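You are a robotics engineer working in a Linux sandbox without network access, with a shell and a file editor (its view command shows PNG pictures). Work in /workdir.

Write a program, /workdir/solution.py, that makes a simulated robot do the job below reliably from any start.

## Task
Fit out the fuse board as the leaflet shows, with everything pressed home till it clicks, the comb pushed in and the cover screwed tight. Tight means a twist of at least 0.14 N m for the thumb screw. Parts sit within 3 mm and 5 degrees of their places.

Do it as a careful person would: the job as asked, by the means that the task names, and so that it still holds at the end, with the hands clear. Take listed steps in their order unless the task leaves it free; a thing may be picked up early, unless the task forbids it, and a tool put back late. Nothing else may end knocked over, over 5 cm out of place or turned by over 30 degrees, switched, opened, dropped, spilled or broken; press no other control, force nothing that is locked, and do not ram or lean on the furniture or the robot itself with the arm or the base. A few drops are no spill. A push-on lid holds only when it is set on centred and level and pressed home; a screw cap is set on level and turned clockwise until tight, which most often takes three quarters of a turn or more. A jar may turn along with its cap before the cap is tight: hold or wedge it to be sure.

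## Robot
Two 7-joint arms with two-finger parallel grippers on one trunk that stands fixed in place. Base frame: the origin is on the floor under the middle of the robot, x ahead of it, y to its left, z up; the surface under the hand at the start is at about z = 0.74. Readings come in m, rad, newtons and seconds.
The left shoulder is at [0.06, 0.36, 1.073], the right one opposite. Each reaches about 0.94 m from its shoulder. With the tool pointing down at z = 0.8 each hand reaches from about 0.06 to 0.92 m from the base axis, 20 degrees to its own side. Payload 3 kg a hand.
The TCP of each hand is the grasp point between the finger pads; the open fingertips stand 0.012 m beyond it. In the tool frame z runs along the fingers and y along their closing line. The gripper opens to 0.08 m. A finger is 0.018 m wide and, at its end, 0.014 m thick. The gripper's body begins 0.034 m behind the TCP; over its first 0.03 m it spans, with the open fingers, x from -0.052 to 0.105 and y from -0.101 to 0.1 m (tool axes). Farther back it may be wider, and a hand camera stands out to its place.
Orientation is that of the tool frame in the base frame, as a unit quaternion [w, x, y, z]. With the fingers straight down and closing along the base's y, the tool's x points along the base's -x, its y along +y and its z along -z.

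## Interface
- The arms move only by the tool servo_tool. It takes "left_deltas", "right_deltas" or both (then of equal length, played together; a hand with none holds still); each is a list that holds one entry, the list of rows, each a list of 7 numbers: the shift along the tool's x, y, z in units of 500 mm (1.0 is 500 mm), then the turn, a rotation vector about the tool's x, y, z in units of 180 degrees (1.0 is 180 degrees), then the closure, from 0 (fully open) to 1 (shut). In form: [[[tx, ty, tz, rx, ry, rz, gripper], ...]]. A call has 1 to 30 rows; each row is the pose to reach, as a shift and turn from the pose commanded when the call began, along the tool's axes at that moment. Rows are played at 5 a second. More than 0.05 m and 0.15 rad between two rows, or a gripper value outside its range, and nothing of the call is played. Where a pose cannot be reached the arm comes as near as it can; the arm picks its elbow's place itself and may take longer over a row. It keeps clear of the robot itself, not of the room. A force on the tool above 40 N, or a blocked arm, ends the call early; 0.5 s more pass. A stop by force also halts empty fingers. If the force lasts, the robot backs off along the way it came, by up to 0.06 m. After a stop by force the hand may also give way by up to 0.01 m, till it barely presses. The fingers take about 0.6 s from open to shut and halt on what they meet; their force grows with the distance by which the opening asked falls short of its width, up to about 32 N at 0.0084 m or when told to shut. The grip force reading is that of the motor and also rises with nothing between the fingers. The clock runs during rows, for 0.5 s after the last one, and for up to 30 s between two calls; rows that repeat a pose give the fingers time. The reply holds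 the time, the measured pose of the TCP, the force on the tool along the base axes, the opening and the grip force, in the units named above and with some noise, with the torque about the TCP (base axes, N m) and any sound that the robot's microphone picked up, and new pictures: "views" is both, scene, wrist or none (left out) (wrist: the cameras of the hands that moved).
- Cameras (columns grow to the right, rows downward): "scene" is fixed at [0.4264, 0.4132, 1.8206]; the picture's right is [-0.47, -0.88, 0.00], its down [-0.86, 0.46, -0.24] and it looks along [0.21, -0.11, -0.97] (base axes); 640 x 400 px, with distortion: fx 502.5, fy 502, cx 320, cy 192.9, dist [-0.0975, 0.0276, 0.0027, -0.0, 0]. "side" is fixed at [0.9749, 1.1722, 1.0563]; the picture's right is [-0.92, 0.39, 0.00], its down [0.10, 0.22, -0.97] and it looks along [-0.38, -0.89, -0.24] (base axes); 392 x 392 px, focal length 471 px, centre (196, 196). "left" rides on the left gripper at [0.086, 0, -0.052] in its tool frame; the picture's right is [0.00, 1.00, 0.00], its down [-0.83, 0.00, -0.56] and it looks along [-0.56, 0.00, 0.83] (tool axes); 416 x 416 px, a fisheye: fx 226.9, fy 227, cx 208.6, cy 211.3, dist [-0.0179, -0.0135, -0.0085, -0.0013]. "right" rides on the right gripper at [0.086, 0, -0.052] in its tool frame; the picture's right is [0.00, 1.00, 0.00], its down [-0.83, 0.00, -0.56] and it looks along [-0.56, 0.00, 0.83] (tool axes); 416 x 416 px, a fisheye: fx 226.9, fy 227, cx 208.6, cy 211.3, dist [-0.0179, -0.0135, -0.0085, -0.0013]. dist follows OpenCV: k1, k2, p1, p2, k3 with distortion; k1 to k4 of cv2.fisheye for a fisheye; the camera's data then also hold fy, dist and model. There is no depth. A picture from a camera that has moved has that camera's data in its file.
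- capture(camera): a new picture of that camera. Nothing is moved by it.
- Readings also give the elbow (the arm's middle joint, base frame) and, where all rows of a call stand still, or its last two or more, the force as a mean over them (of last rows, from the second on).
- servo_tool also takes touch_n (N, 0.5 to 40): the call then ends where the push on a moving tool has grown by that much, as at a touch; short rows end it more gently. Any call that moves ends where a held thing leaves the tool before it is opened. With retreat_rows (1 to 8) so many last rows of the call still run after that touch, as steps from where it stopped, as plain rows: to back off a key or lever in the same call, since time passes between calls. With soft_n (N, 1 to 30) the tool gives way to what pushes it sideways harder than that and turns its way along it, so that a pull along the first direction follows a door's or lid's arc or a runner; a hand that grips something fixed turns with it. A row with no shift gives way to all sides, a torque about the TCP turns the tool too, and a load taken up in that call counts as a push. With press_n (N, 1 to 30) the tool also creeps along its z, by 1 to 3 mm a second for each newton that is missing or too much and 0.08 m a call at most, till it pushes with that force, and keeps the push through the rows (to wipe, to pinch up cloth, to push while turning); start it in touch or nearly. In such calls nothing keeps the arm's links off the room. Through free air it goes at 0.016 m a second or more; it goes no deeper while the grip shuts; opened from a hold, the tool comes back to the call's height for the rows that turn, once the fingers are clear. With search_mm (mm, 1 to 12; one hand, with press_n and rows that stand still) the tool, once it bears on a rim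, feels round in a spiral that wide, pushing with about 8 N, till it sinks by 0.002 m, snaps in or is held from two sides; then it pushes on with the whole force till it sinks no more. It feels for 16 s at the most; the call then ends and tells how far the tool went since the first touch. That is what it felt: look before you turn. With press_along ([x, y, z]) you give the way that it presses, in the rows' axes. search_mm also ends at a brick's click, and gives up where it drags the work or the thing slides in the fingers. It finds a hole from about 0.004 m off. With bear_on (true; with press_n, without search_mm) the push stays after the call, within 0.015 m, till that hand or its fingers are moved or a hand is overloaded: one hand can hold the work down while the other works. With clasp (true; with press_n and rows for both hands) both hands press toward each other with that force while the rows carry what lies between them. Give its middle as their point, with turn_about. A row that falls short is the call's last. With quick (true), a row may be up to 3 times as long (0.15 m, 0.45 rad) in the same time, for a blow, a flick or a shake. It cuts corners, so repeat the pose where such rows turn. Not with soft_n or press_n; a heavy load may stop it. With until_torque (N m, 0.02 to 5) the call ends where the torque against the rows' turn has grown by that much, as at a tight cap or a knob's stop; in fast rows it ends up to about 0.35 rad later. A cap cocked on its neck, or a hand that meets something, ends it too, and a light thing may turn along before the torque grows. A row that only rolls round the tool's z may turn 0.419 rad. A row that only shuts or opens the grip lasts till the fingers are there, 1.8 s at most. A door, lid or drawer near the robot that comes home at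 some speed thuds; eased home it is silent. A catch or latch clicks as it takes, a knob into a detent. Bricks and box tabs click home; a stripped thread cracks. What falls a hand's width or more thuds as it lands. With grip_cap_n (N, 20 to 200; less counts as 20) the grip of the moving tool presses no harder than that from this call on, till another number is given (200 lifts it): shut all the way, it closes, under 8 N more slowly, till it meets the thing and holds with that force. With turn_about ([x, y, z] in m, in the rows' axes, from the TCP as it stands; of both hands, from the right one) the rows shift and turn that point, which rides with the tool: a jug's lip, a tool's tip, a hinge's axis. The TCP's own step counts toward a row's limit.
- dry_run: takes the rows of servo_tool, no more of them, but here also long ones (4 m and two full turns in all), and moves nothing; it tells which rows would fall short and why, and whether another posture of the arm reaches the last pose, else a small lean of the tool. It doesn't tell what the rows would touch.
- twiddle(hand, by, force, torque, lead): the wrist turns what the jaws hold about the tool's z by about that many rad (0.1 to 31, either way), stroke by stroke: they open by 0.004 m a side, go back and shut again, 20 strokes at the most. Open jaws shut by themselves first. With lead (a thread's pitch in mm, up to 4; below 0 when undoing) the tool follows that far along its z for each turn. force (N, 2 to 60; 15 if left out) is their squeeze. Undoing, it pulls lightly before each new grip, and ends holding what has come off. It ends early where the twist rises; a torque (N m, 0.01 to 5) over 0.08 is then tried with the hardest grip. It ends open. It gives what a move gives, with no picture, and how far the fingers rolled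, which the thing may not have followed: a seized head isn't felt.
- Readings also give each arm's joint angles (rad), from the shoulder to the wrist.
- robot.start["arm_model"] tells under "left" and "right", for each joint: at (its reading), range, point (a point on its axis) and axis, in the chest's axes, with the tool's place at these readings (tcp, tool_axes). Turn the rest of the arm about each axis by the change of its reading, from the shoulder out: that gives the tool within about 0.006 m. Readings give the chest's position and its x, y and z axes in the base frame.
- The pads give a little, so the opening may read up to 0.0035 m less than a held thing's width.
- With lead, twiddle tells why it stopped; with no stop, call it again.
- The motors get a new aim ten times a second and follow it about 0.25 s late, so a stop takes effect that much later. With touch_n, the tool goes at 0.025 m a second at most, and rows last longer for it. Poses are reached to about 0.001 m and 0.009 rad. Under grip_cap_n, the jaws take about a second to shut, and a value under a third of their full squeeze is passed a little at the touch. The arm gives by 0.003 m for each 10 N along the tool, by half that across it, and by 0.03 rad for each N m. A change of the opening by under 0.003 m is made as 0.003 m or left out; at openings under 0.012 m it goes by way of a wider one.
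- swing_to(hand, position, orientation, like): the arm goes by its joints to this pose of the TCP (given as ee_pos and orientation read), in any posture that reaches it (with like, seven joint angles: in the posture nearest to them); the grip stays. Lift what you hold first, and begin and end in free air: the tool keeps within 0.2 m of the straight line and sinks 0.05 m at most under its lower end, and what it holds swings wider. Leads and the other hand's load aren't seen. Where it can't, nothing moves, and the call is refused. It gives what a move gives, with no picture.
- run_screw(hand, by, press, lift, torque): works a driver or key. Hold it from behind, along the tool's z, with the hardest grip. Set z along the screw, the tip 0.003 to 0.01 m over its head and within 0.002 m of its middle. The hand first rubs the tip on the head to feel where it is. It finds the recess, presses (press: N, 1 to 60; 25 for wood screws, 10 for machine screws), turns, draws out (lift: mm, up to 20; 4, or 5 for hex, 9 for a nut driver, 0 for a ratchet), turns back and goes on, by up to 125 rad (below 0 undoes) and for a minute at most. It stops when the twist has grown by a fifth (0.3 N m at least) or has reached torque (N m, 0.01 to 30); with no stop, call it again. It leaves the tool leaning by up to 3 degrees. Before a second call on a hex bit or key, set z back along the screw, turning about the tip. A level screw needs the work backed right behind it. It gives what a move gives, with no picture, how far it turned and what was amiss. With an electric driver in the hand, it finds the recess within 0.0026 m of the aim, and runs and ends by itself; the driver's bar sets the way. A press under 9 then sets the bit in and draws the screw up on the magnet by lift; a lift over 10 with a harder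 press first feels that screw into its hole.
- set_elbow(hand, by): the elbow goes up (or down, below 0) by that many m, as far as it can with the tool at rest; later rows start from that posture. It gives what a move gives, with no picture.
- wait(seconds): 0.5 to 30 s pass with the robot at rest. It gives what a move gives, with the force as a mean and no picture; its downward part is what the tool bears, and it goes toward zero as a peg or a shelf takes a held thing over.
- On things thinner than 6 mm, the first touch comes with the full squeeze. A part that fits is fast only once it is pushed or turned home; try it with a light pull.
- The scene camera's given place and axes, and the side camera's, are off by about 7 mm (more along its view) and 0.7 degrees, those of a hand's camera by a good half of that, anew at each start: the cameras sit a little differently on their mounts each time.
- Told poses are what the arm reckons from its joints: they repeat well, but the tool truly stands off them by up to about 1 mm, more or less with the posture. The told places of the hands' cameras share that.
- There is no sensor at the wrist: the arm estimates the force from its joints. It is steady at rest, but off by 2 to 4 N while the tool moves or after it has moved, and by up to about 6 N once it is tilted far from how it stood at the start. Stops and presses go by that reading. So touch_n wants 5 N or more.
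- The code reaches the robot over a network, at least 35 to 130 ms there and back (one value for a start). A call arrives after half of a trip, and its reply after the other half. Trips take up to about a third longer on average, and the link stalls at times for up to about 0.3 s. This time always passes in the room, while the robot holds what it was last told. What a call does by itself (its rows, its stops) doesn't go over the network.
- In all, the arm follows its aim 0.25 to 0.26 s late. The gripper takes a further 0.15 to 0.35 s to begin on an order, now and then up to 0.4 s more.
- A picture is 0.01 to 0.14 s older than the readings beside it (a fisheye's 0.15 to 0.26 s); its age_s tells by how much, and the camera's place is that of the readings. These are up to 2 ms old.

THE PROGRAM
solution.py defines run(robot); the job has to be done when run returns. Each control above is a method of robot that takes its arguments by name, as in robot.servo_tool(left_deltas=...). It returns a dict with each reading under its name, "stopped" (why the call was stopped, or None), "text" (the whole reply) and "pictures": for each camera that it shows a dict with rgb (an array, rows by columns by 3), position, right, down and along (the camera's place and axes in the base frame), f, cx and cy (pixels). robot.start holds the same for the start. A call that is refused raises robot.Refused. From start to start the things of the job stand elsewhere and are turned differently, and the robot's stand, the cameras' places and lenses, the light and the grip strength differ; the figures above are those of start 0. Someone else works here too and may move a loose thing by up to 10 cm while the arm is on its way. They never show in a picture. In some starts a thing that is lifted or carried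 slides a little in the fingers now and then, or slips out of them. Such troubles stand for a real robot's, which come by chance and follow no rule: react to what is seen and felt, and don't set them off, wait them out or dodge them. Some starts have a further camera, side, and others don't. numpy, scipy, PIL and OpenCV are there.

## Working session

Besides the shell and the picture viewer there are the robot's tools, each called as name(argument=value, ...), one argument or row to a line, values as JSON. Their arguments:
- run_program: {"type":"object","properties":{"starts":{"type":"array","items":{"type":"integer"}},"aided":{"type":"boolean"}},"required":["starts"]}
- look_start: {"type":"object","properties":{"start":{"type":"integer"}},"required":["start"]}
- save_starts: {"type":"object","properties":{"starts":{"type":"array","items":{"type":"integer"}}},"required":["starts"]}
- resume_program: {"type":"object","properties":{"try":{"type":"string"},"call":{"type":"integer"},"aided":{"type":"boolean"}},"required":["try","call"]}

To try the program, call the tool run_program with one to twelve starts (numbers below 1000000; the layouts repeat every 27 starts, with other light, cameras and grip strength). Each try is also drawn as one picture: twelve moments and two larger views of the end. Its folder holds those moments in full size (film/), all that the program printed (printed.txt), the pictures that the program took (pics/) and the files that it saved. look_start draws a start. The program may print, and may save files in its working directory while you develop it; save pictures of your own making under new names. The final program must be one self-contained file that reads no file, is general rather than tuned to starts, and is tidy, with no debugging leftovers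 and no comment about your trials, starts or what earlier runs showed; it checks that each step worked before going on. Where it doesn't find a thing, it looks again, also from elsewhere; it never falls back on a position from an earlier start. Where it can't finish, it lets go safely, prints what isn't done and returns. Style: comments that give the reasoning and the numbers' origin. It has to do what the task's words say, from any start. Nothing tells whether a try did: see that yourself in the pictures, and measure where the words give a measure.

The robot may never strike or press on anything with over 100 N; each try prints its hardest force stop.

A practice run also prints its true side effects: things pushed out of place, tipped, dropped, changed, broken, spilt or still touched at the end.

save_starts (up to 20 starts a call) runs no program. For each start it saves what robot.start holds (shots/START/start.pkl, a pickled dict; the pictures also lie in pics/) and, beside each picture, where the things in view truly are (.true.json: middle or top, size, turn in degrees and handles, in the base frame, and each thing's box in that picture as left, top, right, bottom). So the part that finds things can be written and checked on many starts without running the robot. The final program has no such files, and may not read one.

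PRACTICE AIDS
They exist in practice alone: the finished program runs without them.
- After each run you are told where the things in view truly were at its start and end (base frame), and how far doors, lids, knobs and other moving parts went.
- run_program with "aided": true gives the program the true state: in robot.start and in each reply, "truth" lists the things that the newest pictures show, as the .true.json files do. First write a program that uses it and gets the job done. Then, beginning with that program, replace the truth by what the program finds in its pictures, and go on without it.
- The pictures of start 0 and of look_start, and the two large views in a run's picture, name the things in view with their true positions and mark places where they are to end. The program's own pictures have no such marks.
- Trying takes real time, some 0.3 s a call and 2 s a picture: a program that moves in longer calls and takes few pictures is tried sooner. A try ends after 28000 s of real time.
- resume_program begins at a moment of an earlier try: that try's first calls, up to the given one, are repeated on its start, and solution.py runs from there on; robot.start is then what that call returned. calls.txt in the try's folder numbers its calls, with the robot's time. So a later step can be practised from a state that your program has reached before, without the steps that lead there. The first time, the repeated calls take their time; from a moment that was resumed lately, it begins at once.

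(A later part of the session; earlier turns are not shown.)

View /tmp/z055.png

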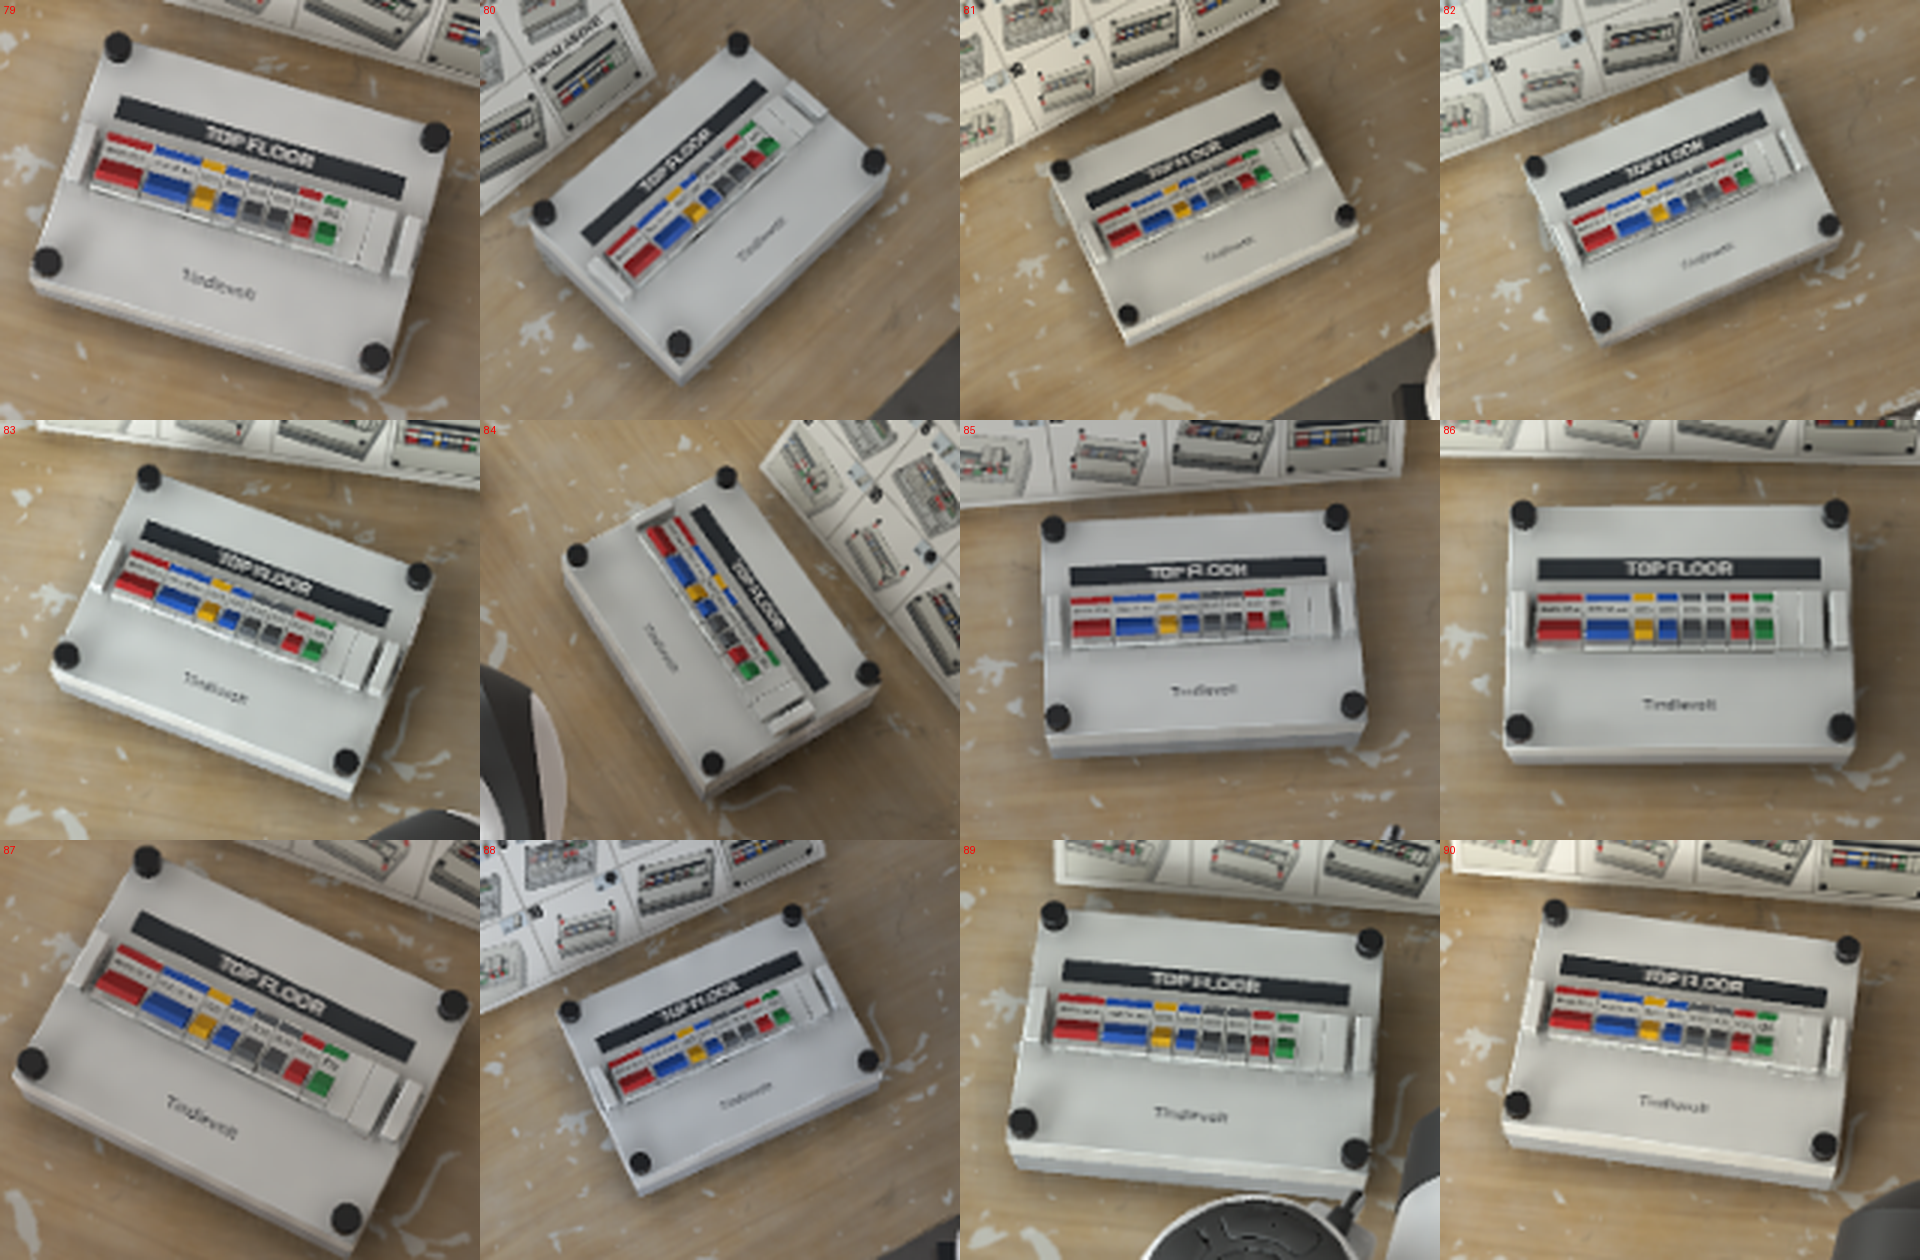

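```bash
cd /workdir && for p in "slipped out" "has slid" "did not go in" "did not come between" "does not lie" "not where it was" "in the way" "Not done" "fitted out"; do echo "$p: $(cat runs/055_start*/printed.txt | grep -c "$p") times in $(grep -l "$p" runs/055_start*/printed.txt | wc -l) tries"; done; cmp solution.py runs/055_start90/solution.py && echo "solution.py is the file that ran"
```

```text
slipped out: 17 times in 10 tries
has slid: 8 times in 5 tries
did not go in: 8 times in 6 tries
did not come between: 3 times in 2 tries
does not lie: 1 times in 1 tries
not where it was: 6 times in 4 tries
in the way: 1 times in 1 tries
Not done: 0 times in 0 tries
fitted out: 12 times in 12 tries
solution.py is the file that ran
```

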